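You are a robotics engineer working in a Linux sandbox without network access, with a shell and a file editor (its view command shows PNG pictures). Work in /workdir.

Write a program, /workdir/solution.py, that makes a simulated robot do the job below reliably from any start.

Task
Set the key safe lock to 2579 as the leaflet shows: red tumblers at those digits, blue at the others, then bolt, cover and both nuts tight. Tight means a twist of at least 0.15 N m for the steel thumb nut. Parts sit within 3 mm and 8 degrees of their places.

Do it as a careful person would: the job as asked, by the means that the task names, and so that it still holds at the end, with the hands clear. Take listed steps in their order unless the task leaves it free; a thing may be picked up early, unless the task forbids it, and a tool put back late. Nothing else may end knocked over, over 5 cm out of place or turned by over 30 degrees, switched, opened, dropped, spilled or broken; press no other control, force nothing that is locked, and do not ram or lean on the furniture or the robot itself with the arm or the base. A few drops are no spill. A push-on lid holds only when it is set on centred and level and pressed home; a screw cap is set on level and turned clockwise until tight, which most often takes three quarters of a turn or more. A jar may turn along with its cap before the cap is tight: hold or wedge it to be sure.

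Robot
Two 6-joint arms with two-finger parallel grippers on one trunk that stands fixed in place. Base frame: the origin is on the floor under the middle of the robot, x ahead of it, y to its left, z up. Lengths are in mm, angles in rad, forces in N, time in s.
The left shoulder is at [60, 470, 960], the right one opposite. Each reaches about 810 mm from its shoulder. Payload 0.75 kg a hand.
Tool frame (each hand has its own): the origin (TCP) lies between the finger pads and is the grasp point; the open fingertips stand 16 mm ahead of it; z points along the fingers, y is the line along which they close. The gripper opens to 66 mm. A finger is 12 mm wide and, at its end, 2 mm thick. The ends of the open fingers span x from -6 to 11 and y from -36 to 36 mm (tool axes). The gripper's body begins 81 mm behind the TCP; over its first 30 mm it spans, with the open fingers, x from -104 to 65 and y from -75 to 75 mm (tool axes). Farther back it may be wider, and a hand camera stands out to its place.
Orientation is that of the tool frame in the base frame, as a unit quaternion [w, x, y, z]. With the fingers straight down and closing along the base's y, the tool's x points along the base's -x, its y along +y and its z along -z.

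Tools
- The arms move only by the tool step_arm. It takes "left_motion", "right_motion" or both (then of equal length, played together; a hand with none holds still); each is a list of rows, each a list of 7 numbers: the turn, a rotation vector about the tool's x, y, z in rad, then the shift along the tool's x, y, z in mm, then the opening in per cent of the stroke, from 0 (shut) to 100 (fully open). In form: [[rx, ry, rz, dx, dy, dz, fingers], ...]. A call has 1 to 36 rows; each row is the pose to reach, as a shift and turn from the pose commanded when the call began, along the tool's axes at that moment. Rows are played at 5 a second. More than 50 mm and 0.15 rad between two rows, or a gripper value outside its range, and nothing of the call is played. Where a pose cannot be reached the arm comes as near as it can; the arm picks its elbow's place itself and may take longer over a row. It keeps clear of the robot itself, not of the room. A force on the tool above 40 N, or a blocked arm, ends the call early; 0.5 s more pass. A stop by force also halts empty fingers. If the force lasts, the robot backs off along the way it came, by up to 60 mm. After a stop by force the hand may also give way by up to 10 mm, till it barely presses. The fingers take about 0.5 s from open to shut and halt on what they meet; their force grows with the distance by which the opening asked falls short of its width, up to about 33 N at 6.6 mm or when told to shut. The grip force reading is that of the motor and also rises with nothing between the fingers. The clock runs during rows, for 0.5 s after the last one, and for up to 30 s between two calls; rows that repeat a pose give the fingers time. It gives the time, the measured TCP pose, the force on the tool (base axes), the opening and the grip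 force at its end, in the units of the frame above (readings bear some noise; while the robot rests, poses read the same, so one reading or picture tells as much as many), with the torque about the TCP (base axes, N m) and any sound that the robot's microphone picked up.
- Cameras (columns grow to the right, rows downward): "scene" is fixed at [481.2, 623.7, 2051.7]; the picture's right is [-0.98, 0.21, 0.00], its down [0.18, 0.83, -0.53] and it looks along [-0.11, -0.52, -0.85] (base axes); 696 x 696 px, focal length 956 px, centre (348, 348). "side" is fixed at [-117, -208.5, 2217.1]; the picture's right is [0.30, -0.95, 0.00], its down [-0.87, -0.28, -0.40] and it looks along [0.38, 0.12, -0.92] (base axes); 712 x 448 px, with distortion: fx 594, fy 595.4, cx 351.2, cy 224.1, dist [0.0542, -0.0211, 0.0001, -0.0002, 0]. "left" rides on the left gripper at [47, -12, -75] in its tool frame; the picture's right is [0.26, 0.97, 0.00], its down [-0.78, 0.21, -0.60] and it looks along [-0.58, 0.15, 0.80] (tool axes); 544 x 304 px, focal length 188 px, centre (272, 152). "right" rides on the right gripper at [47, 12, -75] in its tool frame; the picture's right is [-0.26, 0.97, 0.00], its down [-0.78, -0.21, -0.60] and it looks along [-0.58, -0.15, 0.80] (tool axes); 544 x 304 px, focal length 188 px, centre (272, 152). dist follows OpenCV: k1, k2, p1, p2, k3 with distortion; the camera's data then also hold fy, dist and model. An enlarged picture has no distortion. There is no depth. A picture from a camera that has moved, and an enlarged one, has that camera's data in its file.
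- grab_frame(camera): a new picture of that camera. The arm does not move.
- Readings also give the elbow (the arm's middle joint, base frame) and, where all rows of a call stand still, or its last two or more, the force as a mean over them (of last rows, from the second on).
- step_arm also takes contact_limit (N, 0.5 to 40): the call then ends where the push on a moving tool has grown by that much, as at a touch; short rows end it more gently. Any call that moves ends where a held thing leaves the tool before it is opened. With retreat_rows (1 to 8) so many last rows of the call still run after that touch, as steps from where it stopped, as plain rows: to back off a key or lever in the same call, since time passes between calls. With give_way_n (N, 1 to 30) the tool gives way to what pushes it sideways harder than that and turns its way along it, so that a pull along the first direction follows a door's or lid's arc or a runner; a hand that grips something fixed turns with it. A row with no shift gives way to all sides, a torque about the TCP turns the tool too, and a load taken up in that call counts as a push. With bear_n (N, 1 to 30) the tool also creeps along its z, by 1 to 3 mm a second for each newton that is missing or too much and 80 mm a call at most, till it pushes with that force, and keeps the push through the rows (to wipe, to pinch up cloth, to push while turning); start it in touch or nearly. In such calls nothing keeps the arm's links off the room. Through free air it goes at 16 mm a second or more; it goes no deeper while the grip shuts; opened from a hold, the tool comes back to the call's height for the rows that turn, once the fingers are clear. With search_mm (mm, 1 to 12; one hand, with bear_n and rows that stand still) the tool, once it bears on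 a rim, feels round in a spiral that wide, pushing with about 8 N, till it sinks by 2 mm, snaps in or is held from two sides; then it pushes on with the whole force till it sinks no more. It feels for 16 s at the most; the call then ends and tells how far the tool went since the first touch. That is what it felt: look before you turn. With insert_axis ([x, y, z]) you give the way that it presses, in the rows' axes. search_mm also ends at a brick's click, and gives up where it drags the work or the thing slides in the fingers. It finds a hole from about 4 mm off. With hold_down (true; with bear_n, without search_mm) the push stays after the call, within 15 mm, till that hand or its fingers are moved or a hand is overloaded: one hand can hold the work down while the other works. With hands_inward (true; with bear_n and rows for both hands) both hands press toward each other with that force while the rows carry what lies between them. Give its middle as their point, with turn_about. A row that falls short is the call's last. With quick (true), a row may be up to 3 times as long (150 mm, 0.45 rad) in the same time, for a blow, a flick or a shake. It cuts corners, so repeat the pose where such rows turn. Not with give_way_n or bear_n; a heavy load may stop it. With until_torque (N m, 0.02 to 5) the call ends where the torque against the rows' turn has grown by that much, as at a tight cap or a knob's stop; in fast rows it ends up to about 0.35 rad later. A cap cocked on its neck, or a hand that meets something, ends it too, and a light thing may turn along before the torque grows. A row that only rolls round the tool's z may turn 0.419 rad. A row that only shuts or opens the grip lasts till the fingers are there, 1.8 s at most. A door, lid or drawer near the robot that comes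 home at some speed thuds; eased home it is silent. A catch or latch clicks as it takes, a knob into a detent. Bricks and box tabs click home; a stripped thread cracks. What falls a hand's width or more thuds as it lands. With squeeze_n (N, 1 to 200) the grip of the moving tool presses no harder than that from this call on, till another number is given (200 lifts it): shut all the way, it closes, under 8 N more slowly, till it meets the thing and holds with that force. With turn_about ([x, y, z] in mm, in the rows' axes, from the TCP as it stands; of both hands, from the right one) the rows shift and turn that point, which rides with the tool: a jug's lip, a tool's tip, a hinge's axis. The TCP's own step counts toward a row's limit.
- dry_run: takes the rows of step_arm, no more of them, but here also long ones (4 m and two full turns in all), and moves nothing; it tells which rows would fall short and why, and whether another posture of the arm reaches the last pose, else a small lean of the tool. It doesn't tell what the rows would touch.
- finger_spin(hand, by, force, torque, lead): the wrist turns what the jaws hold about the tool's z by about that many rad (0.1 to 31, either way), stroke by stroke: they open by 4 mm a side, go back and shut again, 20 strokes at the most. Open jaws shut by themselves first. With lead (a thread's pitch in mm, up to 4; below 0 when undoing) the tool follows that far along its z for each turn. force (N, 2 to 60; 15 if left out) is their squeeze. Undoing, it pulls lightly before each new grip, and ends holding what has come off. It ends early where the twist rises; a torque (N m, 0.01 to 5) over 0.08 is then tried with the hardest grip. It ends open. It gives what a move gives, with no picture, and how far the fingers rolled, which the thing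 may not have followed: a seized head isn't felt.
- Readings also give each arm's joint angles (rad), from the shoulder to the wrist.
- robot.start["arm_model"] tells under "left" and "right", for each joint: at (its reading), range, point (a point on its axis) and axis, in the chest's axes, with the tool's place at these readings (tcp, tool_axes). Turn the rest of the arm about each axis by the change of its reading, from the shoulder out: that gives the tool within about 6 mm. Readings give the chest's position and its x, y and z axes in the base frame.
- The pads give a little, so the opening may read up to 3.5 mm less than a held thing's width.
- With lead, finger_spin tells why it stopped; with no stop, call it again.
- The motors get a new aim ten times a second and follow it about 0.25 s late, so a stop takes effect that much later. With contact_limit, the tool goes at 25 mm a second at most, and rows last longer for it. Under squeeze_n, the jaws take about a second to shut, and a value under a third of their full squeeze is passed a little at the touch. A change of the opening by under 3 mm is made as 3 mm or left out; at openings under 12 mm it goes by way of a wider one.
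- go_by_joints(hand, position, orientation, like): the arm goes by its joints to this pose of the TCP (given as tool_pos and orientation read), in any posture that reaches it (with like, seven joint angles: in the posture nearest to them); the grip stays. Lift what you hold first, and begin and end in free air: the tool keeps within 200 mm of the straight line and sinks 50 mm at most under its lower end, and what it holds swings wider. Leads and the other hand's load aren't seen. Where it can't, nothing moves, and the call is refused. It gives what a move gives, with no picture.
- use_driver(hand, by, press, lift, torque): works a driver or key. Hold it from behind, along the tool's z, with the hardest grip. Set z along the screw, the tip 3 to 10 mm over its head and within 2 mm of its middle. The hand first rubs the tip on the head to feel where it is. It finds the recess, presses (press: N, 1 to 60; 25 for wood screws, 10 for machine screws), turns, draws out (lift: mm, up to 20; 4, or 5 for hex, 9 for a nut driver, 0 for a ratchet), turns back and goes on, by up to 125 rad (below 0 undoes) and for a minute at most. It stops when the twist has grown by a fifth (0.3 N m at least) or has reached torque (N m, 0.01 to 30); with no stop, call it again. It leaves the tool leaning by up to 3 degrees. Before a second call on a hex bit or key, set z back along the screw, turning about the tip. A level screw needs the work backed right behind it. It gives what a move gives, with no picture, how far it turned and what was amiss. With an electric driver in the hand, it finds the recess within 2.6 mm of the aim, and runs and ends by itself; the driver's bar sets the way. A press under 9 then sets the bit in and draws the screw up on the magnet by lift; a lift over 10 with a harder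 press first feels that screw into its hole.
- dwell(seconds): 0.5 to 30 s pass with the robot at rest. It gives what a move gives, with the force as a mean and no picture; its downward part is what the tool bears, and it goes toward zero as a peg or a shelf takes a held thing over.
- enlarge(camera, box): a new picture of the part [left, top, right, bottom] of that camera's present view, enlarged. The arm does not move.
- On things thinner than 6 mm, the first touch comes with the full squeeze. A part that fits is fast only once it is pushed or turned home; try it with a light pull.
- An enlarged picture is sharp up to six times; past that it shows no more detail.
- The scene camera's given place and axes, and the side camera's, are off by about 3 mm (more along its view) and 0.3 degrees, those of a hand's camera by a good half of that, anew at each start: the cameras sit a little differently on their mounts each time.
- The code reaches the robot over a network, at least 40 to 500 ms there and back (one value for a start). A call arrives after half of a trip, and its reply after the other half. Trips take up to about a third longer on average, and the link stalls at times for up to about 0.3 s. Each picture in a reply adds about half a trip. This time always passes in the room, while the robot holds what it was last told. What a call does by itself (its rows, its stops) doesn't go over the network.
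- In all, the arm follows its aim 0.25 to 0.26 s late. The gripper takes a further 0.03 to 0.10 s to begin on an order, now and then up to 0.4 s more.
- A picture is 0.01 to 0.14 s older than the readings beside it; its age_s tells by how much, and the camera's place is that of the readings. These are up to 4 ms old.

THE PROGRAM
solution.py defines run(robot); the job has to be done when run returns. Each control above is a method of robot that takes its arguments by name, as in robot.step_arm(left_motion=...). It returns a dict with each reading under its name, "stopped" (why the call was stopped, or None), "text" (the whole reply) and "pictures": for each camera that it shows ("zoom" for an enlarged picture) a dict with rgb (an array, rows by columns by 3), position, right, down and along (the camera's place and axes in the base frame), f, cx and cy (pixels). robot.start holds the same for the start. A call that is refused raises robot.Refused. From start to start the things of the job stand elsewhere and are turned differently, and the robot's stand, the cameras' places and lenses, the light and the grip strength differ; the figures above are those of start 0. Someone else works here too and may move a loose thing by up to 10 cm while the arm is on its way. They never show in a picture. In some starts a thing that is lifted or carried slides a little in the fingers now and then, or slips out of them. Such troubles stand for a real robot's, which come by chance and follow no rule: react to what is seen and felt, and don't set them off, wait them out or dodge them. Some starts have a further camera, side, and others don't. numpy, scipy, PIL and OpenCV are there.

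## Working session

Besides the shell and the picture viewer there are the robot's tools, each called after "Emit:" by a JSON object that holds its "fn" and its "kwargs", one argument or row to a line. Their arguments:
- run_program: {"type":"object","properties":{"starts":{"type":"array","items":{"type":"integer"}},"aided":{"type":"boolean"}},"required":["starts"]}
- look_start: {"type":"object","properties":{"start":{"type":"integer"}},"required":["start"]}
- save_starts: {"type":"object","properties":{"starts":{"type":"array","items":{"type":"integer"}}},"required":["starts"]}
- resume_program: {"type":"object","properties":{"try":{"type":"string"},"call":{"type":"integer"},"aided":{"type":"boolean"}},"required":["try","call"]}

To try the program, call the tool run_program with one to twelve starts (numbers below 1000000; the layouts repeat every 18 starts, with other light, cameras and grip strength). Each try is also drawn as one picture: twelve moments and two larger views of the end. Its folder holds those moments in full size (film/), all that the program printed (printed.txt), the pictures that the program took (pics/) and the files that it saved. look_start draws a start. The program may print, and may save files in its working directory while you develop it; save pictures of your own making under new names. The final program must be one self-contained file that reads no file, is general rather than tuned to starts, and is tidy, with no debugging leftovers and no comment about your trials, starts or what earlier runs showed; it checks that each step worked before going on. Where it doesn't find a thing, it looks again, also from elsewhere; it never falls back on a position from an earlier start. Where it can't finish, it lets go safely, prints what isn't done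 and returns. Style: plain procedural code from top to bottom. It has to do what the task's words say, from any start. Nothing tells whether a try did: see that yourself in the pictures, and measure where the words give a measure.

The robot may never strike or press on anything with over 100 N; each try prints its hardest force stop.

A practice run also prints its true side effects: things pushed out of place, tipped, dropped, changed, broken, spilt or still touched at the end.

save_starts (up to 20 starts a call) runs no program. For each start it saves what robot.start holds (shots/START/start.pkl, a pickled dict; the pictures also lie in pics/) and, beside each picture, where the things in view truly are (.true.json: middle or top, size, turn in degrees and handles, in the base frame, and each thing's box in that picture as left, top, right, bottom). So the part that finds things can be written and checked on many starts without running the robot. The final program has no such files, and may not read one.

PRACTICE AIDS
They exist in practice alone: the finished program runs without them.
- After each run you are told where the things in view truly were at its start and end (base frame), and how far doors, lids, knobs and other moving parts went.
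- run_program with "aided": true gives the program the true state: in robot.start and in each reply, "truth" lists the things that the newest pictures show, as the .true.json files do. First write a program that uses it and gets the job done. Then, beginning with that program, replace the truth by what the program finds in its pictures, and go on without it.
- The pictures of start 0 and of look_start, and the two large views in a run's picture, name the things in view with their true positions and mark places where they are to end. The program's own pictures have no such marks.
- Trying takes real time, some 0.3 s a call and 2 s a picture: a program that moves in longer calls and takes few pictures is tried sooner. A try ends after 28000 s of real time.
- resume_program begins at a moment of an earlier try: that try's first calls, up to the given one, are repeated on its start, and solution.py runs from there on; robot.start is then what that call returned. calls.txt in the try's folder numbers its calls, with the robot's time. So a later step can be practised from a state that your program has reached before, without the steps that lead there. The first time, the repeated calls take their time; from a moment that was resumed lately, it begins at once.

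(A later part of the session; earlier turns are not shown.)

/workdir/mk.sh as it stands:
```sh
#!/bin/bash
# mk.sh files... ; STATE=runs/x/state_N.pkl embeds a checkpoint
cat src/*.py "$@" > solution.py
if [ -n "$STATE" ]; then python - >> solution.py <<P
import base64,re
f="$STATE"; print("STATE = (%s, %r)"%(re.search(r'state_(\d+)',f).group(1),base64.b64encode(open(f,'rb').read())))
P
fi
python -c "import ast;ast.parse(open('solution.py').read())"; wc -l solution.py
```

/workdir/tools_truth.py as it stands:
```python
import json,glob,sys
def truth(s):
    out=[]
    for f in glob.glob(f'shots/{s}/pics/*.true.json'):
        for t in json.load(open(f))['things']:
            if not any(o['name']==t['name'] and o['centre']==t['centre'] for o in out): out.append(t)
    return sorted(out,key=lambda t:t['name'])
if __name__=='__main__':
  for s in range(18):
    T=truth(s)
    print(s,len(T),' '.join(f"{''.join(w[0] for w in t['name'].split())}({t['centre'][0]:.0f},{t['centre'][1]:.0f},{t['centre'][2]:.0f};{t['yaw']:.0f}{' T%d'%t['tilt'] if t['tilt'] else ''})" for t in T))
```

```bash
cd /workdir; ls runs | tail -30; for s in 31 40 41; do echo == $s; grep -n "CHECKPOINT" runs/020_start$s/trace.txt | tail -12; done; awk '/CHECKPOINT left nut/{f=1} f' runs/020_start31/trace.txt | head -150 | cut -c1-220
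```

```text
008_start22
008_start26
009_start3
010_start3
011_start10
011_start12
011_start13
011_start15
011_start17
011_start4
011_start5
011_start6
011_start8
012_start11
013_start11
014_start11
015_start11
016_start11
017_start11
018_start11
019_start11
019_start13
020_start24
020_start28
020_start29
020_start30
020_start31
020_start33
020_start40
020_start41
== 31
471:[628 1155s] CHECKPOINT blue tumbler at 8
509:[668 1214s] CHECKPOINT blue tumbler at 0
539:[700 1263s] CHECKPOINT bolt
567:[730 1308s] CHECKPOINT cover
613:[774 1390s] CHECKPOINT left nut
698:[877 1564s] CHECKPOINT left nut
813:[1006 1811s] CHECKPOINT left nut
893:[1104 1997s] CHECKPOINT left nut
1040:[1261 2294s] CHECKPOINT left nut
1184:[1415 2583s] CHECKPOINT left nut
1303:[1549 2836s] CHECKPOINT left nut
1445:[1705 3141s] CHECKPOINT left nut
== 40
488:[636 1338s] CHECKPOINT blue tumbler at 0
513:[668 1408s] CHECKPOINT blue tumbler at 0
545:[705 1476s] CHECKPOINT bolt
574:[738 1530s] CHECKPOINT cover
622:[785 1632s] CHECKPOINT left nut
636:[801 1669s] CHECKPOINT left nut
639:[817 1717s] CHECKPOINT left nut
662:[845 1773s] CHECKPOINT left nut
715:[915 1928s] CHECKPOINT left nut
716:[966 2068s] CHECKPOINT left nut
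717:[1015 2206s] CHECKPOINT left nut
718:[1064 2343s] CHECKPOINT left nut
== 41
551:[711 1368s] CHECKPOINT blue tumbler at 0
589:[750 1432s] CHECKPOINT bolt
593:[762 1458s] CHECKPOINT bolt
715:[877 1647s] CHECKPOINT cover
761:[922 1725s] CHECKPOINT left nut
788:[956 1794s] CHECKPOINT left nut
919:[1122 2018s] CHECKPOINT left nut
941:[1151 2079s] CHECKPOINT left nut
975:[1213 2215s] CHECKPOINT left nut
1056:[1313 2402s] CHECKPOINT left nut
1164:[1436 2630s] CHECKPOINT left nut
1293:[1578 2896s] CHECKPOINT left nut
[774 1390s] CHECKPOINT left nut
[774 1390s] plan nut right 22 11.37 True [-88.01 -98.24 -21.14] [-0.13 75.   25.5 ]
[779 1407s] look nut 0.84 90.55 [0.89] [0.04 0.47 1.07] [-0.  0.  1.]
[781 1411s] settle 0 False [-0.35 -0.38  5.2  -3.67  5.4 ] 5.0 [ 3.34  6.57 -1.03 -4.5  -1.54  3.91]
[782 1414s] settle 1 False [-0.63  0.1   1.44 -1.5   1.94] 1.6 [ 2.54 10.73 -3.52 -4.18  0.56  3.6 ]
[782 1414s] lower 21.6 1.2 [ 395.35 -187.65] [-5.3, -6.5, -1.1]
[783 1415s] lower 15.1 2.4 [ 395.1  -187.71] [-5.5, -4.0, 1.6]
[784 1416s] lower 6.9 2.2 [ 394.5  -188.15] [-6.5, -6.7, -1.0]
[785 1417s] lower 3.2 2.6 [ 394.51 -188.57] [-3.7, -2.4, 2.3]
[786 1418s] lower 2.5 3.8 [ 394.62 -188.27] [0.1, 0.9, 4.6]
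[787 1419s] lower -0.6 1.8 [ 394.3  -188.47] [-4.8, -4.7, 0.8]
[788 1420s] shut [-0.8  -0.5   0.57  4.98 -2.44 -1.92] 21.1
[793 1434s] hold 0.92 72.17 [ 0.23  0.09 -0.2   2.52 -6.97  0.5 ] 21.1
[794 1434s] door 1.0 162.87 [ 0.16 -0.14 -0.44  0.72 -0.1  -0.17]
[794 1434s] error [-0.73 -0.11 -8.18  9.69  4.36]
[795 1437s] settle 0 False [ 0.52 -0.63 -3.96 -1.46 -2.1 ] -9.1 [ 2.42  0.24 -0.41 -1.59 -2.05  2.39]
[796 1441s] settle 1 False [-0.63  0.47  1.69  5.17 -2.75] 3.4 [ 2.53  1.82  3.01 -4.03 -4.91  0.06]
[797 1444s] settle 2 True [ 0.18 -0.67 -3.78  2.18  1.11] 2.7 [ 2.53  1.82  3.01 -3.31 -8.24  0.74]
[798 1446s] settle 3 True [ 0.31 -0.43 -2.45  1.69 -0.33] 0.8 [ 2.53  1.82  3.01 -1.8  -7.96  0.36]
[799 1446s] hold 0.92 72.09 [ 0.14  0.01 -0.24  1.24 -5.29  0.3 ] 21.1
[800 1446s] door 1.0 158.83 [ 0.04  0.08 -0.23 -0.64  0.09  0.58]
[800 1446s] error [ 0.29 -0.51 -5.58  4.79 -0.88]
[800 1446s] lower 17.9 -3.1 [479.93 -14.43] None
[801 1448s] lower 8.6 4.8 [479.03 -14.93] [-10.0, -11.8, -5.1]
[802 1449s] lower 7.6 -1.3 [479.2  -14.21] [-6.1, -6.5, 0.3]
[803 1450s] lower 2.8 1.4 [479.76 -13.65] [17.1, 15.5, 14.7]
[804 1451s] lower 2.8 2.0 [479.53 -13.77] [-20.4, -20.4, -7.1]
[805 1452s] lower 2.7 2.7 [479.73 -13.67] [9.7, 8.5, 12.0]
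[806 1453s] lower 2.8 6.0 [479.76 -13.55] [15.3, 13.7, 17.2]
[807 1454s] lower 2.8 8.4 [479.66 -13.65] [-11.8, -12.0, 0.6]
[808 1455s] lower 2.8 10.8 [479.63 -13.71] [-13.9, -12.5, -0.2]
[809 1457s] lower 2.7 9.4 [479.83 -13.51] [14.2, 13.2, 18.5]
[810 1459s] lower 2.6 7.1 [479.72 -13.57] [-19.4, -19.6, -2.7]
[811 1460s] lower 2.6 8.7 [479.72 -13.57] [-5.6, -6.8, 5.8]
[812 1461s] lower 2.5 9.2 [479.92 -13.47] [12.7, 12.1, 19.1]
[813 1464s] entered 4.37
[815 1465s] stroke 0.01 0.01 True 0.09 [  3.59   4.63  23.62  -5.7  -16.09  13.85] 964.51
[817 1465s]     truth [(' nut', 473.0, -21.0, 965.0, 101.0), ('door', 473.0, -96.0, 934.0, -90.0)]
[820 1469s] friction -0.02
[821 1469s] nut 0.83 90.55 [-1.09  0.07  0.94] 967.83
[821 1469s] regrip [-0.44 -2.33] -8.4 0.25
[823 1475s] settle 0 False [0.18 0.99 0.65 0.14 1.63] 2.0 [  2.13  -1.62  13.44  -2.26 -12.71   0.38]
[824 1478s] settle 1 True [-0.66 -0.4  -5.14  3.4   0.28] -0.2 [  2.13  -1.62  13.44  -2.65 -13.31   0.38]
[825 1480s] settle 2 True [ 0.36  0.21  0.32 -2.92 -0.92] -7.6 [ 2.13 -1.62 13.44 -2.67 -5.47  0.81]
[826 1484s] settle 3 False [-0.72 -0.45 -1.4   0.16  0.52] -1.9 [ 1.76  0.32  6.31 -2.15 -2.84  1.12]
[827 1487s] settle 4 True [ 0.27  0.07  2.86 -3.08  2.13] -2.6 [ 1.76  0.32  6.31 -3.47 -1.39  3.3 ]
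[827 1487s] lower 16.9 0.4 [478.76 -13.66] [8.2, 7.8, 6.2]
[828 1488s] lower 14.2 6.5 [478.83 -13.61] [3.3, 2.4, 4.3]
[829 1489s] lower 7.2 5.6 [478.92 -13.12] [3.0, 3.5, 6.2]
[830 1490s] lower 0.3 -0.1 [478.99 -12.72] [-19.2, -19.5, -7.4]
[831 1490s] nut 0.81 89.98 [ 0.23  0.18 -0.01] 967.82
[831 1490s] regrip [-0.11  0.44] 0.77 0.25
[833 1494s] stroke 0.13 0.13 True 0.11 [ 2.8  -3.19 16.85 -2.33 -5.2   9.35] 967.18
[835 1494s]     truth [(' nut', 473.0, -21.0, 965.0, 63.0), ('door', 473.0, -96.0, 934.0, -90.0)]
[837 1497s] friction -0.04
[838 1497s] nut 0.76 84.72 [ 0.2   0.11 -0.14] 967.55
[838 1497s] regrip [ 0.17 -0.11] 0.34 0.25
[840 1500s] stroke 0.13 0.27 True 0.14 [ 1.76 -4.08 17.93 -1.64 -3.34  8.48] 967.09
[842 1500s]     truth [(' nut', 473.0, -21.0, 965.0, 26.0), ('door', 473.0, -96.0, 934.0, -90.0)]
[844 1503s] friction -0.01
[845 1503s] nut 0.82 92.38 [-0.1  -0.03 -0.26] 967.16
[845 1503s] regrip [0.16 0.62] -4.26 0.24
[847 1508s] settle 0 False [ 0.35 -0.93 -3.7   1.98 -4.67] 1.2 [ 2.23 -1.17 12.03 -2.28 -6.54  0.69]
[848 1511s] settle 1 True [-1.12 -0.19  0.26  6.89 -0.75] -2.9 [ 2.23 -1.17 12.03 -3.87 -5.84 -0.6 ]
[849 1514s] settle 2 True [ 0.13  0.21 -1.28  2.    2.59] 1.3 [  2.23  -1.17  12.03  -3.52 -12.85  -0.04]
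[849 1514s] lower 20.8 -4.1 [478.84 -13.38] [-18.7, -18.6, -8.1]
[850 1515s] lower 9.4 2.9 [479.2  -13.54] [-10.4, -10.0, -4.0]
[851 1516s] lower 7.5 6.5 [479.36 -13.35] [6.2, 6.4, 4.6]
[852 1517s] lower 4.6 8.0 [479.54 -13.63] [-4.6, -5.1, 0.6]
[853 1518s] lower 0.9 1.4 [478.81 -13.29] [-17.9, -18.2, -7.4]
[854 1519s] lower -2.6 -1.2 [479.59 -12.71] [4.7, 4.8, 5.2]
[855 1519s] nut 0.86 97.1 [ 0.24 -0.1   0.51] 967.66
[855 1519s] regrip [0.11 0.43] -2.59 0.24
[857 1524s] settle 0 False [ 0.21  1.04  6.81 -3.55 -5.65] -19.8 [  1.82 -14.11  -1.51  -3.97  -1.17  -2.88]
[858 1528s] settle 1 False [-0.   -0.11 -4.18  0.34  2.2 ] 9.9 [  1.42 -10.08  10.16  -2.62  -9.04  -2.38]
[859 1531s] settle 2 False [ 0.4   0.41  2.81 -3.86  0.07] -1.5 [ 1.24 -8.01  2.89 -2.13 -2.53 -1.73]
[859 1531s] lower 18.0 0.8 [479.42 -13.19] [11.5, 12.4, 5.3]
[860 1532s] lower 12.1 2.4 [479.63 -13.08] [10.3, 10.0, 6.0]
[861 1534s] lower 10.7 12.5 [479.5  -13.08] [6.6, 6.5, 6.2]
[862 1534s] nut 0.84 93.58 [-0.04  0.07  0.64] 968.3
[862 1534s] regrip [0.29 0.23] 10.56 0.26
[862 1534s] lower 10.1 12.5 [479.5  -13.08] None
[863 1534s] nut 0.84 93.1 [-0.01  0.02  0.2 ] 968.5
[863 1534s] regrip [0.3  0.21] 10.36 0.26
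[863 1534s] lower 9.9 12.5 [479.5  -13.08] None
[877 1564s] CHECKPOINT left nut
[877 1564s] plan nut right 22 11.46 True [ -73.83 -268.26  -22.22] [-0.16 75.   25.5 ]
[882 1582s] look nut 0.9 89.11 [0.91] [-0.41  0.37  1.12] [ 0. -0.  1.]
[884 1587s] settle 0 False [-1.73  0.36 10.37  5.71  2.74] 3.7 [ 3.7  -0.11  0.44 -8.22 -4.55  4.79]
[885 1590s] settle 1 True [-0.32  0.92 12.89 -0.93  2.08] 3.3 [  3.7   -0.11   0.44 -11.06  -5.39   8.48]
[886 1592s] settle 2 True [ 0.47  0.27 12.96 -5.12 -2.73] 3.2 [  3.7   -0.11   0.44 -13.99  -3.19  11.11]
[886 1592s] lower 23.2 1.9 [ 405.94 -353.22] [-5.3, -0.4, -0.2]
[887 1593s] lower 16.6 2.9 [ 405.69 -353.25] [-2.8, 0.0, 3.1]
[888 1595s] lower 9.2 3.3 [ 404.79 -353.24] [-3.1, -0.8, 2.1]
[889 1596s] lower 3.5 3.3 [ 404.12 -353.2 ] [-5.9, -0.9, 1.3]
[890 1596s] lower 1.5 3.2 [ 403.79 -353.2 ] [-4.9, -0.7, 2.5]
[891 1597s] lower 0.1 3.5 [ 403.63 -353.32] [-7.1, -0.3, -0.1]
[892 1598s] shut [ -0.2    0.72   0.1  -15.15   4.03  -1.83] 21.1
[895 1604s] hold 0.89 69.77 [ 0.19  0.11 -0.26  3.15 -4.99  0.6 ] 21.1
[896 1604s] door 0.97 158.77 [-0.02  2.3  -0.69  0.61  0.13 -1.28]
[896 1604s] error [ 0.37 -3.13 -0.81 10.56  2.37]
[897 1608s] settle 0 False [  0.75  -0.76  -8.29  -2.17 -10.67] 0.7 [ 2.55 -3.76  9.36 -7.8  -9.79  3.87]
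[898 1610s] settle 1 True [ 0.45 -1.29 -8.73  0.31 -6.08] 2.2 [  2.55  -3.76   9.36  -6.57 -11.28   1.54]
[899 1613s] settle 2 True [ 0.55 -0.83 -6.02 -0.51 -3.19] 2.2 [  2.55  -3.76   9.36  -4.45 -10.87   0.28]
[900 1616s] settle 3 True [ 0.03  0.07 -1.93  0.02 -0.06] 2.4 [ 2.55 -3.76  9.36 -4.11 -8.53  0.34]
[901 1616s] hold 0.87 68.65 [ 0.24  0.01 -0.43  1.97 -3.96  0.5 ] 21.1
[902 1616s] door 0.97 154.73 [-0.04  0.21 -0.45 -0.01  0.05 -0.14]
[902 1616s] error [ 0.11 -0.08 -4.5   3.79  0.11]
[902 1616s] lower 19.6 2.4 [479.66 -11.54] None
[903 1618s] lower 17.5 7.8 [480.15 -10.74] [14.9, 14.0, 17.5]
[904 1619s] lower 17.4 12.1 [480.32 -10.56] [-17.4, -17.6, 1.3]
[905 1622s] lower 17.5 12.9 [481.16 -10.18] [-3.5, -4.8, 7.4]
[906 1624s] lower 17.5 7.8 [481.13 -10.26] [-17.5, -17.6, -1.2]
[907 1625s] lower 17.4 20.6 [481.16 -10.08] [-10.8, -10.3, 7.2]
[908 1628s] entered -10.34
[910 1630s] hold 0.87 66.73 [ 0.05 -0.02 -0.37  3.48 -8.17  1.  ] 21.1
[911 1630s] door 0.97 150.68 [ 0.16  0.12 -0.29  0.52 -0.09 -0.34]
[911 1630s] error [ 0.88  0.42 -8.21 11.15 -0.91]
[912 1634s] settle 0 False [ 0.9  -0.2   0.95 -2.57  2.59] 0.7 [ 3.29 -3.08  9.15 -4.05 -7.06  2.89]
[913 1636s] settle 1 True [-0.78 -0.02 -2.21  5.24 -0.84] 1.8 [  3.29  -3.08   9.15  -3.03 -13.15   0.5 ]
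[914 1639s] settle 2 True [-0.49 -0.78 -4.61  5.42 -0.95] 1.5 [  3.29  -3.08   9.15  -3.68 -16.4   -0.14]
[915 1642s] settle 3 True [ 0.56  0.86  4.52 -0.21  0.28] 0.5 [ 3.29 -3.08  9.15 -4.83 -9.87  0.31]
[916 1644s] settle 4 True [-0.33 -0.22 -2.84  2.15  2.72] 2.0 [  3.29  -3.08   9.15  -3.61 -13.05   0.99]
[917 1644s] hold 0.9 69.13 [ 0.23  0.05 -0.45  0.37 -2.73 -0.02] 21.1
[918 1644s] door 0.97 150.68 [-0.01 -0.19 -0.27 -0.07  0.03  0.37]
[918 1644s] error [-0.25  0.02 -5.21  3.94  2.46]
[918 1644s] lower 19.5 -0.6 [479.45 -11.51] None
[919 1646s] lower 17.9 9.8 [480.21 -10.62] [-6.8, -6.8, 3.0]
[920 1649s] lower 17.9 8.6 [480.05 -10.61] [10.3, 9.2, 13.0]
[921 1650s] lower 17.8 14.8 [480.56  -9.85] [-10.1, -10.5, 1.6]
[922 1652s] lower 17.8 11.2 [480.76  -9.71] [-17.4, -17.7, 0.6]
[923 1655s] entered -10.82
[925 1657s] hold 0.9 67.93 [ 0.01 -0.04 -0.25  2.62 -6.8   0.81] 21.1
[926 1657s] door 0.95 146.64 [-0.03 -0.05 -0.32 -0.1  -0.   -0.61]
[926 1657s] error [-1.14 -1.08 -8.64 10.2   2.12]
[927 1660s] settle 0 False [ 1.31  1.45  6.43 -6.03 -3.49] 1.1 [ 3.02 -1.86  7.71 -3.15 -6.33 -0.74]
[928 1663s] settle 1 True [ 0.2  -0.07 -0.09 -1.44  2.77] 0.9 [ 3.02 -1.86  7.71 -3.78 -6.8   1.52]
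[929 1663s] hold 0.89 65.61 [ 0.08  0.   -0.25  2.41 -5.93  0.66] 21.1
[930 1663s] door 1.0 134.34 [ 0.03  0.17 -0.54  0.11 -0.08  1.34]
[930 1663s] error [ 0.15 -0.25 -5.4   3.79  1.43]
[930 1663s] lower 18.4 0.4 [480.87 -10.64] None
[931 1665s] lower 18.3 10.4 [481.23 -10.29] [0.7, 2.3, 9.0]
[932 1667s] lower 18.6 8.5 [481.48  -9.83] [13.4, 11.9, 15.5]
[933 1668s] lower 18.5 16.2 [481.51  -9.76] [-8.4, -9.3, 6.2]
[934 1671s] lower 18.5 16.8 [481.71  -9.51] [-16.9, -17.4, 0.9]
[935 1673s] entered -11.38
[937 1675s] hold 0.91 63.85 [ 0.09  0.03 -0.19  0.7  -2.96  0.11] 21.1
[938 1675s] door 1.0 130.18 [ 0.31 -0.05  0.   -0.17  0.06 -1.48]
[938 1675s] error [ 2.52  2.29 -9.73  5.17  0.9 ]
[939 1679s] settle 0 False [ 0.38 -0.99 -3.95  0.16  1.3 ] 2.3 [ 3.56 -0.53  9.9  -2.55 -9.94  2.74]
```

```bash
cd /workdir; awk '/CHECKPOINT left nut/{f=1} f' runs/020_start40/trace.txt | cut -c1-200 | grep -v "settle\|truth" | head -90; echo; grep -n '!!' runs/020_start*/trace.txt | grep -v "torque\|twist" | cut -c1-260
```

```text
[785 1632s] CHECKPOINT left nut
[785 1632s] plan nut right 22 6.38 False [ -28.4  -132.39  -21.41] [-95.34  21.46 -20.5 ]
[788 1644s] look nut 0.94 109.49 [0.91] [-0.18  0.75  0.66] [ 0. -0.  1.]
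[792 1655s] lower 21.5 0.7 [ 398.76 -164.13] [-4.6, -3.4, 1.5]
[793 1656s] lower 15.6 3.2 [ 398.55 -164.16] [-3.4, -2.1, 3.2]
[794 1658s] lower 8.2 3.5 [ 398.21 -164.38] [-3.1, -1.8, 4.1]
[795 1659s] lower 2.7 2.7 [ 397.8  -164.76] [-6.0, -5.8, 0.8]
[796 1660s] lower 2.4 4.2 [ 397.79 -164.76] [-2.3, -1.6, 3.7]
[797 1661s] lower -0.6 3.2 [ 397.3  -165.04] [-7.6, -5.4, -0.2]
[798 1662s] shut [ 0.26  0.06  0.72 -5.93  1.1   3.2 ] 21.8
[799 1665s] !! step_arm stopped in row 8 (right hand): the held thing left the tool; the commanded pose is now the measured one []
[801 1669s] CHECKPOINT left nut
[801 1669s] plan nut right 22 6.31 False [ -26.81 -130.7   -19.76] [-95.48  69.46 -20.5 ]
[805 1683s] look nut 0.46 54.95 [0.63] [14.57  9.3  -0.64] [-0. -0.  1.]
[817 1717s] CHECKPOINT left nut
[817 1717s] plan nut right 22 6.47 False [ -57.57 -261.64  -22.37] [-95.34  21.46 -20.5 ]
[821 1732s] look nut 0.88 106.23 [0.91] [0.76 0.27 1.46] [0. 0. 1.]
[825 1742s] lower 22.5 0.8 [ 369.5  -298.24] [-8.5, -5.6, -3.8]
[826 1744s] lower 17.4 3.6 [ 369.   -298.38] [-3.0, -0.2, 3.3]
[827 1745s] lower 9.5 3.7 [ 368.42 -298.46] [-3.7, -1.7, 3.2]
[828 1746s] lower 3.7 3.7 [ 367.28 -298.3 ] [-4.0, -1.6, 2.6]
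[829 1747s] lower 0.5 2.5 [ 367.11 -298.48] [-6.0, -2.7, 1.4]
[830 1749s] shut [-0.58 -0.26 -0.34 -5.15 -6.67 -2.11] 21.8
[833 1756s] hold 0.93 89.27 [ -0.29  -0.02   0.13  -0.4  -15.43   0.18] 21.8
[834 1759s] lower 17.5 -0.1 [334.14 -15.22] [-4.8, -7.7, 0.0]
[835 1761s] lower 10.4 -1.0 [333.64 -15.72] [-12.3, -18.9, -3.6]
[836 1762s] lower 4.2 -0.3 [333.18 -16.27] [-10.8, -18.1, -3.9]
[837 1763s] lower 4.1 1.1 [333.42 -15.99] [-0.2, -0.4, 4.0]
[838 1764s] lower 2.8 2.8 [333.88 -15.43] [-7.7, -10.2, 0.6]
[839 1765s] lower 2.7 3.1 [333.81 -15.6 ] [-6.1, -8.9, 3.4]
[840 1766s] lower 2.7 4.4 [333.91 -15.5 ] [-1.9, -2.7, 8.1]
[841 1767s] lower 2.7 5.9 [333.91 -15.4 ] [-6.4, -8.3, 5.8]
[842 1768s] lower 2.6 7.5 [333.91 -15.4 ] [-0.7, -1.5, 10.1]
[845 1773s] CHECKPOINT left nut
[845 1773s] plan nut left 22 3.96 True [-93.83  22.07 -20.39] [-0.56 75.   25.5 ]
[851 1793s] look nut 0.84 95.26 [0.9] [ 1.06 -0.59  0.81] [-0.   -0.01  1.  ]
[854 1801s] lower 18.0 -0.9 [339.61 -18.8 ] [-7.4, 13.4, -2.2]
[855 1802s] lower 12.6 2.6 [339.33 -18.48] [-5.3, 11.5, -1.0]
[856 1804s] lower 6.0 3.5 [338.62 -18.09] [0.7, -1.7, 4.9]
[857 1805s] lower -1.0 -1.5 [338.5  -17.37] [-11.5, 20.9, -3.6]
[858 1806s] shut [-0.1  -0.05  0.91 -2.4  -6.24 -2.64] 21.5
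[863 1822s] hold 0.82 75.53 [ 0.15  0.07 -0.08 -0.81 -5.38 -0.24] 21.5
[864 1822s] door 1.0 178.03 [-0.26 -0.21 -0.8   0.73 -0.3  -5.24]
[864 1822s] error [ 0.91 -1.3   8.83 -0.4   0.16]
[868 1833s] hold 0.89 81.44 [ 0.15 -0.01 -0.18  1.1  -3.53  0.12] 21.5
[869 1833s] door 0.98 157.81 [-0.01  0.05 -0.65  1.84 -0.46  1.55]
[869 1833s] error [0.2  0.11 3.81 2.07 0.72]
[869 1833s] lower 13.4 -2.1 [427.01  37.49] None
[870 1836s] lower 9.1 3.5 [426.42  38.02] [-16.8, 19.6, -8.7]
[871 1837s] lower 7.5 6.4 [426.69  37.74] [0.0, 1.3, 3.5]
[872 1838s] lower 7.2 10.9 [426.86  37.59] [-7.1, 9.2, 1.0]
[873 1840s] lower 2.2 8.5 [426.42  37.49] [-18.4, 20.6, -8.0]
[874 1841s] lower 2.1 9.8 [426.52  37.49] [4.9, -5.6, 9.4]
[874 1841s] entered 4.91
[878 1854s] stroke 0.9 0.9 True 0.07 [ -2.15 -21.47  24.55   4.58 -11.9   -3.91] 961.41
[882 1862s] friction -0.02
[883 1862s] nut 0.93 106.53 [-0.45 -0.41  0.61] 965.66
[883 1862s] regrip [-0.04  0.78] 2.74 0.08
[883 1862s] lower 2.2 0.1 [426.06  37.83] None
[884 1864s] lower 1.7 1.9 [426.16  37.83] [5.0, -6.3, 6.0]
[885 1865s] lower -1.7 1.9 [426.22  37.68] [6.1, -7.2, 6.3]
[886 1865s] nut 0.93 108.46 [ 0.26 -0.47  0.38] 966.03
[886 1865s] regrip [-0.17  1.14] -1.56 0.08
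[890 1878s] stroke 0.88 1.78 True 0.03 [ -1.58 -20.34  30.8    3.37 -15.61  -3.64] 960.89
[894 1885s] friction 0.0
[895 1885s] nut 0.83 97.11 [ 0.31  0.01 -0.43] 964.72
[895 1885s] regrip [0.07 2.44] -3.67 0.07
[897 1891s] lower 21.4 0.5 [425.8   37.32] [-15.2, 18.2, -8.8]
[898 1893s] lower 17.0 10.3 [425.73  37.8 ] [-9.1, 9.9, -1.9]
[899 1893s] nut 0.8 92.39 [-0.47  0.47  0.47] 965.19
[899 1893s] regrip [-0.21  0.44] 17.0 0.1
[899 1893s] lower 16.5 10.3 [425.73  37.8 ] None
[900 1893s] nut 0.84 96.47 [ 0.03 -0.02  0.13] 965.32
[900 1893s] regrip [-0.24  0.46] 16.87 0.1
[900 1893s] lower 16.4 10.3 [425.73  37.8 ] None
[901 1893s] nut 0.83 95.35 [ 0.04 -0.03  0.26] 965.58
[901 1893s] regrip [-0.28  0.5 ] 16.61 0.1
[901 1893s] lower 16.1 10.3 [425.73  37.8 ] None
[915 1928s] CHECKPOINT left nut
[966 2068s] CHECKPOINT left nut
[1015 2206s] CHECKPOINT left nut
[1064 2343s] CHECKPOINT left nut

runs/020_start40/trace.txt:635:[799 1665s] !! step_arm stopped in row 8 (right hand): the held thing left the tool; the commanded pose is now the measured one []
runs/020_start41/trace.txt:591:[751 1434s] !! step_arm stopped in row 6 (right hand): the force on the tool passed its limit at 40 N (the readings are from after the stop); the commanded pose is now the measured one []
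```

```bash
cd /workdir; sed -n 761,975p runs/020_start41/trace.txt | cut -c1-180 | grep -v "settle\|lower\|friction" | head -130; cat t30.py
```

```text
[922 1725s] CHECKPOINT left nut
[922 1725s] plan nut right 22 9.15 False [ -24.82 -137.81  -20.48] [-94.67  18.68 -20.5 ]
[926 1740s] look nut 0.86 98.65 [0.91] [-0.29  1.08  0.58] [-0. -0.  1.]
[937 1757s] shut [-0.13 -0.69  3.44 -0.25  0.89  0.97] 21.5
[942 1771s] hold 0.8 72.27 [-0.12  0.12  0.11  0.06 -0.7  -0.3 ] 21.5
[956 1794s] CHECKPOINT left nut
[956 1794s] plan nut left 22 6.68 True [-94.34  20.8  -20.45] [ 0.87 74.99 25.5 ]
[962 1814s] look nut 0.89 87.83 [0.91] [-0.62 -1.35  0.94] [-0. -0.  1.]
[971 1828s] shut [-0.24 -0.01  1.41 -0.95 -3.2   3.32] 21.2
[976 1842s] hold 0.88 76.24 [-0.03 -0.36 -0.01 -2.92 -6.59  0.34] 21.2
[977 1842s] door 1.0 166.35 [ 1.61  0.56 -0.83  2.24 -0.89 -5.15]
[977 1842s] error [-3.83  0.91 -0.37  9.   -2.94]
[981 1851s] hold 0.9 76.8 [-0.    0.01  0.06 -0.57 -1.6  -0.11] 21.2
[982 1851s] door 1.0 182.47 [-0.07  0.05 -0.67  7.4  -1.17 -0.02]
[982 1851s] error [-0.05  0.66 -0.66 -2.75  1.41]
[993 1866s] entered 3.57
[995 1868s] stroke 0.0 0.0 True -0.01 [ -2.48  24.94 -45.42   2.32  27.01   7.28] 964.35
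[997 1868s]     truth [(' nut', 473.0, 72.0, 965.0, 83.0), (' nut', 473.0, 72.0, 965.0, 84.0), ('door', 472.0, -3.0, 934.0, -90.0)]
[1001 1871s] nut 0.92 109.09 [-0.57  0.69 -0.54] 966.72
[1001 1871s] regrip [-0.76 -0.33] -0.83 0.17
[1003 1875s] stroke 0.18 0.18 True 0.1 [ -2.21   0.59 -31.18   0.58  17.08  -2.19] 963.68
[1005 1875s]     truth [(' nut', 473.0, 72.0, 965.0, 13.0), (' nut', 473.0, 72.0, 965.0, 14.0), ('door', 472.0, -3.0, 934.0, -90.0)]
[1008 1878s] nut 0.94 111.4 [-0.57  0.02 -0.28] 966.26
[1008 1878s] regrip [-0.1  -0.67] -1.54 0.17
[1010 1882s] stroke 0.18 0.36 True 0.08 [ -2.1    5.5  -41.98   1.59  24.6   -2.92] 963.31
[1012 1882s]     truth [(' nut', 473.0, 72.0, 965.0, -58.0), ('door', 472.0, -3.0, 934.0, -90.0)]
[1015 1885s] nut 0.95 112.52 [0.21 0.01 0.01] 966.09
[1015 1885s] regrip [-0.09 -0.38] -1.06 0.17
[1017 1889s] stroke 0.18 0.54 True 0.08 [ -1.95   2.02 -35.91   0.52  20.63  -0.06] 963.09
[1019 1889s]     truth [(' nut', 473.0, 72.0, 964.0, -130.0), ('door', 472.0, -3.0, 934.0, -90.0)]
[1022 1892s] nut 0.94 110.76 [-0.09 -0.17 -0.06] 965.84
[1022 1892s] regrip [-0.23 -0.1 ] -1.64 0.17
[1024 1896s] stroke 0.18 0.72 True 0.12 [ -1.57   2.37 -38.61   0.45  23.    -0.02] 962.49
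[1026 1896s]     truth [(' nut', 473.0, 72.0, 964.0, 159.0), ('door', 472.0, -3.0, 934.0, -90.0)]
[1029 1899s] nut 0.9 107.17 [-0.2   0.43 -0.2 ] 965.47
[1029 1899s] regrip [ 0.62 -0.18] -1.64 0.17
[1031 1903s] stroke 0.18 0.91 True 0.04 [ -0.93   1.44 -39.12  -1.05  25.13  -6.14] 961.82
[1033 1903s]     truth [(' nut', 473.0, 72.0, 964.0, 87.0), ('door', 472.0, -3.0, 934.0, -90.0)]
[1036 1906s] nut 0.96 114.28 [ 0.06 -0.24 -0.05] 965.24
[1036 1906s] regrip [-0.09  0.15] -2.02 0.17
[1038 1910s] stroke 0.18 1.09 True 0.11 [ -0.58   0.22 -34.6   -2.39  20.71   0.9 ] 962.41
[1040 1910s]     truth [(' nut', 473.0, 72.0, 964.0, 15.0), ('door', 472.0, -3.0, 934.0, -90.0)]
[1043 1913s] nut 0.94 110.76 [-0.22  0.51  0.19] 965.25
[1043 1913s] regrip [0.56 0.03] -2.6 0.17
[1049 1922s] nut 0.93 110.29 [ 0.08 -0.37  0.04] 965.29
[1049 1922s] regrip [-0.85  0.53] -0.92 0.17
[1051 1926s] stroke 0.18 1.27 True 0.1 [ -1.02   7.89 -33.92  -0.66  16.79  -6.14] 963.17
[1053 1926s]     truth [(' nut', 472.0, 72.0, 964.0, -58.0), ('door', 472.0, -3.0, 934.0, -90.0)]
[1056 1928s] nut 0.91 107.81 [-0.65  0.44 -0.02] 965.09
[1056 1928s] regrip [-0.22 -0.26] -1.37 0.17
[1058 1932s] stroke 0.21 1.47 True 0.12 [ -1.3    4.08 -29.02  -0.13  13.27  -1.67] 962.42
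[1060 1932s]     truth [(' nut', 472.0, 72.0, 963.0, -131.0), ('door', 472.0, -2.0, 934.0, -90.0)]
[1063 1936s] nut 0.9 107.81 [-0.03  0.16  0.04] 964.92
[1063 1936s] regrip [ 0.07 -0.22] -4.21 0.17
[1070 1945s] nut 0.93 110.2 [-0.26  0.18 -0.11] 964.81
[1070 1945s] regrip [-0.21 -0.03] 0.21 0.17
[1072 1949s] stroke 0.2 1.68 True 0.1 [ -1.73   3.73 -24.77   2.3   14.11  -5.51] 962.48
[1074 1949s]     truth [(' nut', 471.0, 73.0, 963.0, 156.0), (' nut', 471.0, 73.0, 963.0, 157.0), ('door', 472.0, -2.0, 934.0, -90.0)]
[1077 1952s] nut 0.89 106.61 [-0.11 -0.23 -0.06] 964.55
[1077 1952s] regrip [ 0.33 -0.73] -2.57 0.16
[1083 1961s] nut 0.87 104.77 [-0.17  0.09  0.33] 964.88
[1083 1961s] regrip [-0.38  0.29] 0.57 0.16
[1085 1965s] stroke 0.25 1.92 True 0.12 [ -0.41   3.84 -27.22  -1.91  17.96   0.46] 964.08
[1087 1965s]     truth [(' nut', 471.0, 73.0, 963.0, 66.0), ('door', 471.0, -2.0, 934.0, -90.0)]
[1090 1969s] nut 0.91 109.57 [-0.8   0.45 -0.17] 964.46
[1090 1969s] regrip [-0.03 -0.22] -1.98 0.16
[1092 1973s] stroke 0.24 2.17 True 0.1 [ -0.54   5.67 -42.34  -1.    25.32  -3.39] 960.47
[1094 1973s]     truth [(' nut', 471.0, 73.0, 963.0, -22.0), ('door', 471.0, -2.0, 934.0, -90.0)]
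[1097 1976s] nut 0.93 111.89 [ 0.55 -0.21 -0.19] 964.03
[1097 1976s] regrip [0.31 0.35] -2.91 0.16
[1105 1990s] nut 0.9 107.73 [-0.48  0.56  0.35] 964.38
[1105 1990s] regrip [ 0.54 -0.44] 3.87 0.17
[1106 1990s] nut 0.89 107.17 [ 0.02 -0.02  0.07] 964.45
[1106 1990s] regrip [ 0.52 -0.41] 3.8 0.17
[1107 1990s] nut 0.9 108.37 [0.01 0.05 0.12] 964.57
[1107 1990s] regrip [ 0.52 -0.46] 3.69 0.17
[1122 2018s] CHECKPOINT left nut
[1122 2018s] plan nut right 22 9.18 False [ -39.13 -245.63  -20.79] [-95.83  18.06 -20.5 ]
[1128 2036s] look nut 0.96 107.24 [0.9] [0.04 0.41 0.49] [-0.  0.  1.]
[1138 2052s] shut [-0.85 -0.35 -0.23  5.28 -2.9   0.1 ] 21.8
[1141 2057s] hold 0.8 74.28 [ 0.02  0.12  0.02 -1.12 -1.74 -0.32] 21.8
[1151 2079s] CHECKPOINT left nut
[1151 2079s] plan nut left 22 6.69 True [-95.39  19.45 -20.25] [ 1.26 74.99 25.5 ]
[1157 2099s] look nut 0.95 89.1 [0.91] [-0.44 -0.39  0.64] [-0.01 -0.01  1.  ]
[1168 2115s] shut [-0.47 -0.13  4.17 -3.6  -8.8  -2.39] 21.5
[1173 2130s] hold 0.91 80.41 [ 0.33 -0.16  0.19 -4.01 -7.03 -0.29] 21.5
[1174 2130s] door 1.0 202.68 [-0.66  0.72  1.82  3.31  1.65 12.24]
[1174 2130s] error [ -1.62   0.28  -5.56   4.63 -22.77]
[1177 2135s] hold 0.88 77.85 [ 0.18 -0.08 -0.11 -1.95 -1.64 -0.13] 21.5
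[1178 2135s] door 0.98 194.6 [-1.29  0.71 -0.49  8.32 -0.67  1.2 ]
[1178 2135s] error [ 1.74 -0.86 -3.47  7.02 -0.43]
[1183 2146s] hold 0.92 76.17 [  0.75  -0.19  -1.79  -3.43 -18.21   1.15] 21.2
[1184 2146s] door 1.0 170.33 [-0.38  0.09 -0.65  4.85 -0.83  0.16]
[1188 2158s] hold 0.89 73.93 [-0.64  0.09  1.24  3.77  7.54 -0.02] 21.2
[1206 2198s] found nut 0.63 [-94.    18.13 -20.77] [-0. -0.  1.]
[1213 2215s] door search 0.59 0.89 [-1.39 -0.66 -0.  ]
[1213 2215s] CHECKPOINT left nut
from dev import *
import sys
d=sys.argv[1]; a,b=int(sys.argv[2]),int(sys.argv[3]); h=sys.argv[4] if len(sys.argv)>4 else 'right'
np.set_printoptions(precision=3)
A=load(d,None)
calls=[e for e in A if e['what']=='call']
for e,nx in zip(calls,calls[1:]):
    if a<=e['n']<=b and e['name']=='step_arm':
        r=e['reply']; J=np.array(r[h+'_joint angles']); aim=nx['aims'][h]
        w,x,y,z=r[h+'_orientation']; T=pose(r[h+'_tool_pos'],Rotation.from_quat([x,y,z,w]).as_matrix()); j=joints_as_read(h,T)
        print(e['n'],'aim',aim[1:5],'j',j[1:5],'read',J[1:],'d',(tool_as_read(h,aim)[:3,3]-T[:3,3]).round(1),[k for k in r if 'reach' in k])
```

```bash
cd /workdir; ./mk.sh exp/harness.py; python t30.py runs/020_start40 876 901 left; echo; python t30.py runs/020_start31 845 863 right; sed -n 575,600p runs/020_start41/trace.txt | cut -c1-200;  python t30.py runs/020_start41 745 756 right; cat dev.py
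```

```text
1715 solution.py

[736 1418s] settle 2 True [  1.24   0.23   0.95 -12.19   1.19] -4.2 [ -2.48  -0.73 -16.64  10.18  12.38  -0.58]
[737 1420s] settle 3 True [ 0.12  0.27 -3.27 -2.84 -1.92] 1.0 [ -2.48  -0.73 -16.64   9.78   1.39   0.56]
[738 1420s] hold 0.91 48.8 [-0.04 -0.02 -0.05 -3.78  0.09  0.64] 6.7
[739 1420s] door 0.99 302.43 [-0.21  0.35 -0.16 -1.27  1.27  0.11]
[739 1420s] error [ 0.36 -0.03  0.22 -2.11 -1.65]
[739 1420s] lower 25.1 -4.0 [454.57 -29.95] None
[740 1422s] lower 18.8 0.2 [454.82 -30.05] [5.5, 8.4, 5.8]
[741 1423s] lower 12.4 1.9 [454.8  -29.66] [-5.6, -5.4, 0.8]
[742 1424s] lower 5.9 3.8 [454.22 -30.87] [-1.0, -0.2, 3.2]
[743 1426s] lower 1.1 3.4 [453.97 -30.6 ] [-6.7, -7.8, 0.0]
[744 1426s] lower -0.9 2.5 [454.2  -30.67] [-12.6, -14.2, -2.4]
[744 1426s] entered 14.86
[749 1432s] door 0.99 257.15 [ 0.34 -0.51 -0.27  0.69  0.16 -0.11]
[750 1432s] home blue tumbler at 0 0.91 60.99 [ 0.   -0.37 -0.66  1.12  0.52  2.43] [0.83]
[750 1432s] CHECKPOINT bolt
[750 1432s] plan bolt right 30.0 2.74 True [ -38.1  -308.43  -14.17] [ -0.57 -79.     0.  ]
[751 1434s] !! step_arm stopped in row 6 (right hand): the force on the tool passed its limit at 40 N (the readings are from after the stop); the commanded pose is now the measured one []
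[762 1458s] found bolt 0.49 [ -38.16 -307.98  -15.74] [-0.  0.  1.]
[762 1458s] CHECKPOINT bolt
[762 1458s] plan bolt right 30.0 2.74 True [ -38.16 -307.98  -15.74] [ -0.57 -79.     0.  ]
[766 1467s] look bolt 0.96 166.22 [0.91] [ 0.57 -0.06 -0.8 ] [ 0.01 -0.    1.  ]
[768 1472s] settle 0 False [-2.13  5.11  3.41 -7.25 -3.88] 1.0 [-7.49  4.79 -4.42 -0.92  5.96 -9.66]
[769 1474s] settle 1 False [-1.26  1.5   0.26 -1.02 -2.13] -0.6 [-10.07   5.7   -6.64  -1.14   7.25 -13.48]
[770 1477s] settle 2 True [ 0.42  0.27 -2.05 -6.2   0.24] -0.7 [-10.07   5.7   -6.64  -3.68   7.74 -11.97]
[770 1477s] lower 19.3 -0.2 [ 435.54 -305.2 ] [-0.7, 0.1, 3.3]
[771 1478s] lower 14.0 2.4 [ 435.81 -304.99] [-2.7, -0.7, 3.2]
import glob,pickle,cv2,numpy as np
for f in sorted(glob.glob('/workdir/src/*.py')): exec(compile(open(f).read(),f,'exec'))
from tools_view import sheet
from tools_log import load
def fresh():
    cell.wood={c:(175,130,68) for c in ("left","right","scene")}
    cell.arms={h:SimpleNamespace(errors=np.zeros(21),grip=66,joints=np.zeros(6),opening=66,sightings=[],finger_ends=None) for h in SIDE}
def view_of(e):
    if e['cam'] in SIDE: a=cell.arms[e['cam']]; a.joints=e['joints']; a.opening=e['opening']
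    return as_view(e['cam'],e['pic'])
def overlay(view,items,s=1,dim=True):
    im=view.rgb.copy()
    if dim: im[view.depth<1]=im[view.depth<1]*.7+[0,30,30]
    im=cv2.resize(np.clip(im,0,255).astype(np.uint8),None,fx=s,fy=s,interpolation=cv2.INTER_CUBIC)
    for edges,frame in items:
        if isinstance(edges,str): edges=EDGES[edges]
        p,_,_,o=facing(view,edges,frame)
        if not len(p): continue
        uv,d=project(view,mapped(frame,p)); ok=in_sight(view,uv[None],d[None])[0]
        for (u,v),k,oo in zip(uv,ok,o):
            if abs(u)<2000 and abs(v)<2000: cv2.circle(im,(int((u*s-.5)*16),int((v*s-.5)*16)),12,((0,255,0) if oo else (255,255,255)) if k else (255,0,255),-1,cv2.LINE_AA,4)
    return im
fresh()
def plot(panels,out='v/a.png',W=1700,H=190,marks=None):
    im=np.full((H*len(panels),W,3),255,np.uint8)
    for k,series in enumerate(panels):
        cv2.line(im,(0,k*H+H//2),(W,k*H+H//2),(200,200,200)); cv2.line(im,(0,k*H),(W,k*H),(0,0,0))
        for i,(y,c) in enumerate(zip(series,[(200,0,0),(0,0,220),(0,150,0)])):
            y=np.array(y,float); m=np.abs(y).max()+1e-9
            P=np.c_[np.linspace(60,W-10,len(y)),k*H+H/2-y/m*(H/2-6)].astype(np.int32)
            cv2.polylines(im,[P],False,c,1,cv2.LINE_AA)
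            for p in P: cv2.circle(im,tuple(p),2,c,-1)
            cv2.putText(im,'%.3g'%m,(2,k*H+15+15*i),0,.45,c,1,cv2.LINE_AA)
            for j,t in (marks or {}).items(): cv2.putText(im,t,(int(P[j,0]),k*H+H-4),0,.45,(0,0,0),1,cv2.LINE_AA)
    cv2.imwrite(out,im)
from tools_log import state
from tools_truth import truth as _truth
np.set_printoptions(precision=2,suppress=True,linewidth=170)
NAMES={'red tumbler':'red','blue tumbler':'blue','brass latch bolt':'bolt','black lock cover':'cover','steel thumb nut':'nut','tumbler block':'block','key tray':'tray','key safe door':'door'}
DOORS={0:(423,-146),1:(373,-196),2:(373,-96),3:(373,-96),4:(423,-46),5:(473,4),6:(373,-146),7:(373,-146),16:(373,-146),8:(373,4),9:(373,-196),10:(373,-196),11:(373,-196),12:(373,-196),13:(473,-96),14:(423,-146),15:(423,-296),17:(473,-146)}
def true_frame(t):
    k=NAMES[t['name']]; c=np.array(t['centre'],float); yaw=np.radians(t['yaw'])
    if k=='door': return pose([c[0],c[1],933])
    if k=='cover': return pose([c[0],c[1],c[2]-7],turn(Z*(yaw+np.pi/2)))
    if k in('block','tray'): return pose([c[0],c[1],912.5 if k=='block' else 927],turn(Z*(yaw+np.pi/2)))
    if k=='nut': return pose([c[0],c[1],c[2]+.5])
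    if k in('red','blue') and c[2]<910: return pose(c,turn(Z*(yaw))@ON_WIDE_FACE)
    if k in('red','blue') and c[2]<912: return pose(c,turn(Z*(yaw+np.pi/2))@ON_NARROW_FACE)
    return pose(c,turn(Z*(yaw+np.pi/2)))
def true_things(s,door=None):
    M=np.eye(4) if door is None else door@inverse(pose([*DOORS[s%18],933]))
    return [thing(NAMES[t['name']],M@true_frame(t)) for t in _truth(s%18) if t['name'] in NAMES and t['name']!='key safe door']
def restore(d):
    for k,v in state(d).items(): setattr(cell,k,v)
def view_at(e):
    a=cell.arms.get(e['cam'])
    if a: keep=a.joints,a.opening; a.joints,a.opening=e['joints'],e['opening']
    v=as_view(e['cam'],e['pic']); v.id=e['n']
    if a: a.joints,a.opening=keep
    return vTraceback (most recent call last):
  File "/workdir/t30.py", line 5, in <module>
    A=load(d,None)
  File "/workdir/tools_log.py", line 4, in load
    L=pickle.load(open(f'runs/{d}/log.pkl','rb'))
                  ~~~~^^^^^^^^^^^^^^^^^^^^^^^^^^
FileNotFoundError: [Errno 2] No such file or directory: 'runs/runs/020_start40/log.pkl'
Traceback (most recent call last):
  File "/workdir/t30.py", line 5, in <module>
    A=load(d,None)
  File "/workdir/tools_log.py", line 4, in load
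    L=pickle.load(open(f'runs/{d}/log.pkl','rb'))
                  ~~~~^^^^^^^^^^^^^^^^^^^^^^^^^^
FileNotFoundError: [Errno 2] No such file or directory: 'runs/runs/020_start31/log.pkl'
Traceback (most recent call last):
  File "/workdir/t30.py", line 5, in <module>
    A=load(d,None)
  File "/workdir/tools_log.py", line 4, in load
    L=pickle.load(open(f'runs/{d}/log.pkl','rb'))
                  ~~~~^^^^^^^^^^^^^^^^^^^^^^^^^^
FileNotFoundError: [Errno 2] No such file or directory: 'runs/runs/020_start41/log.pkl'
```

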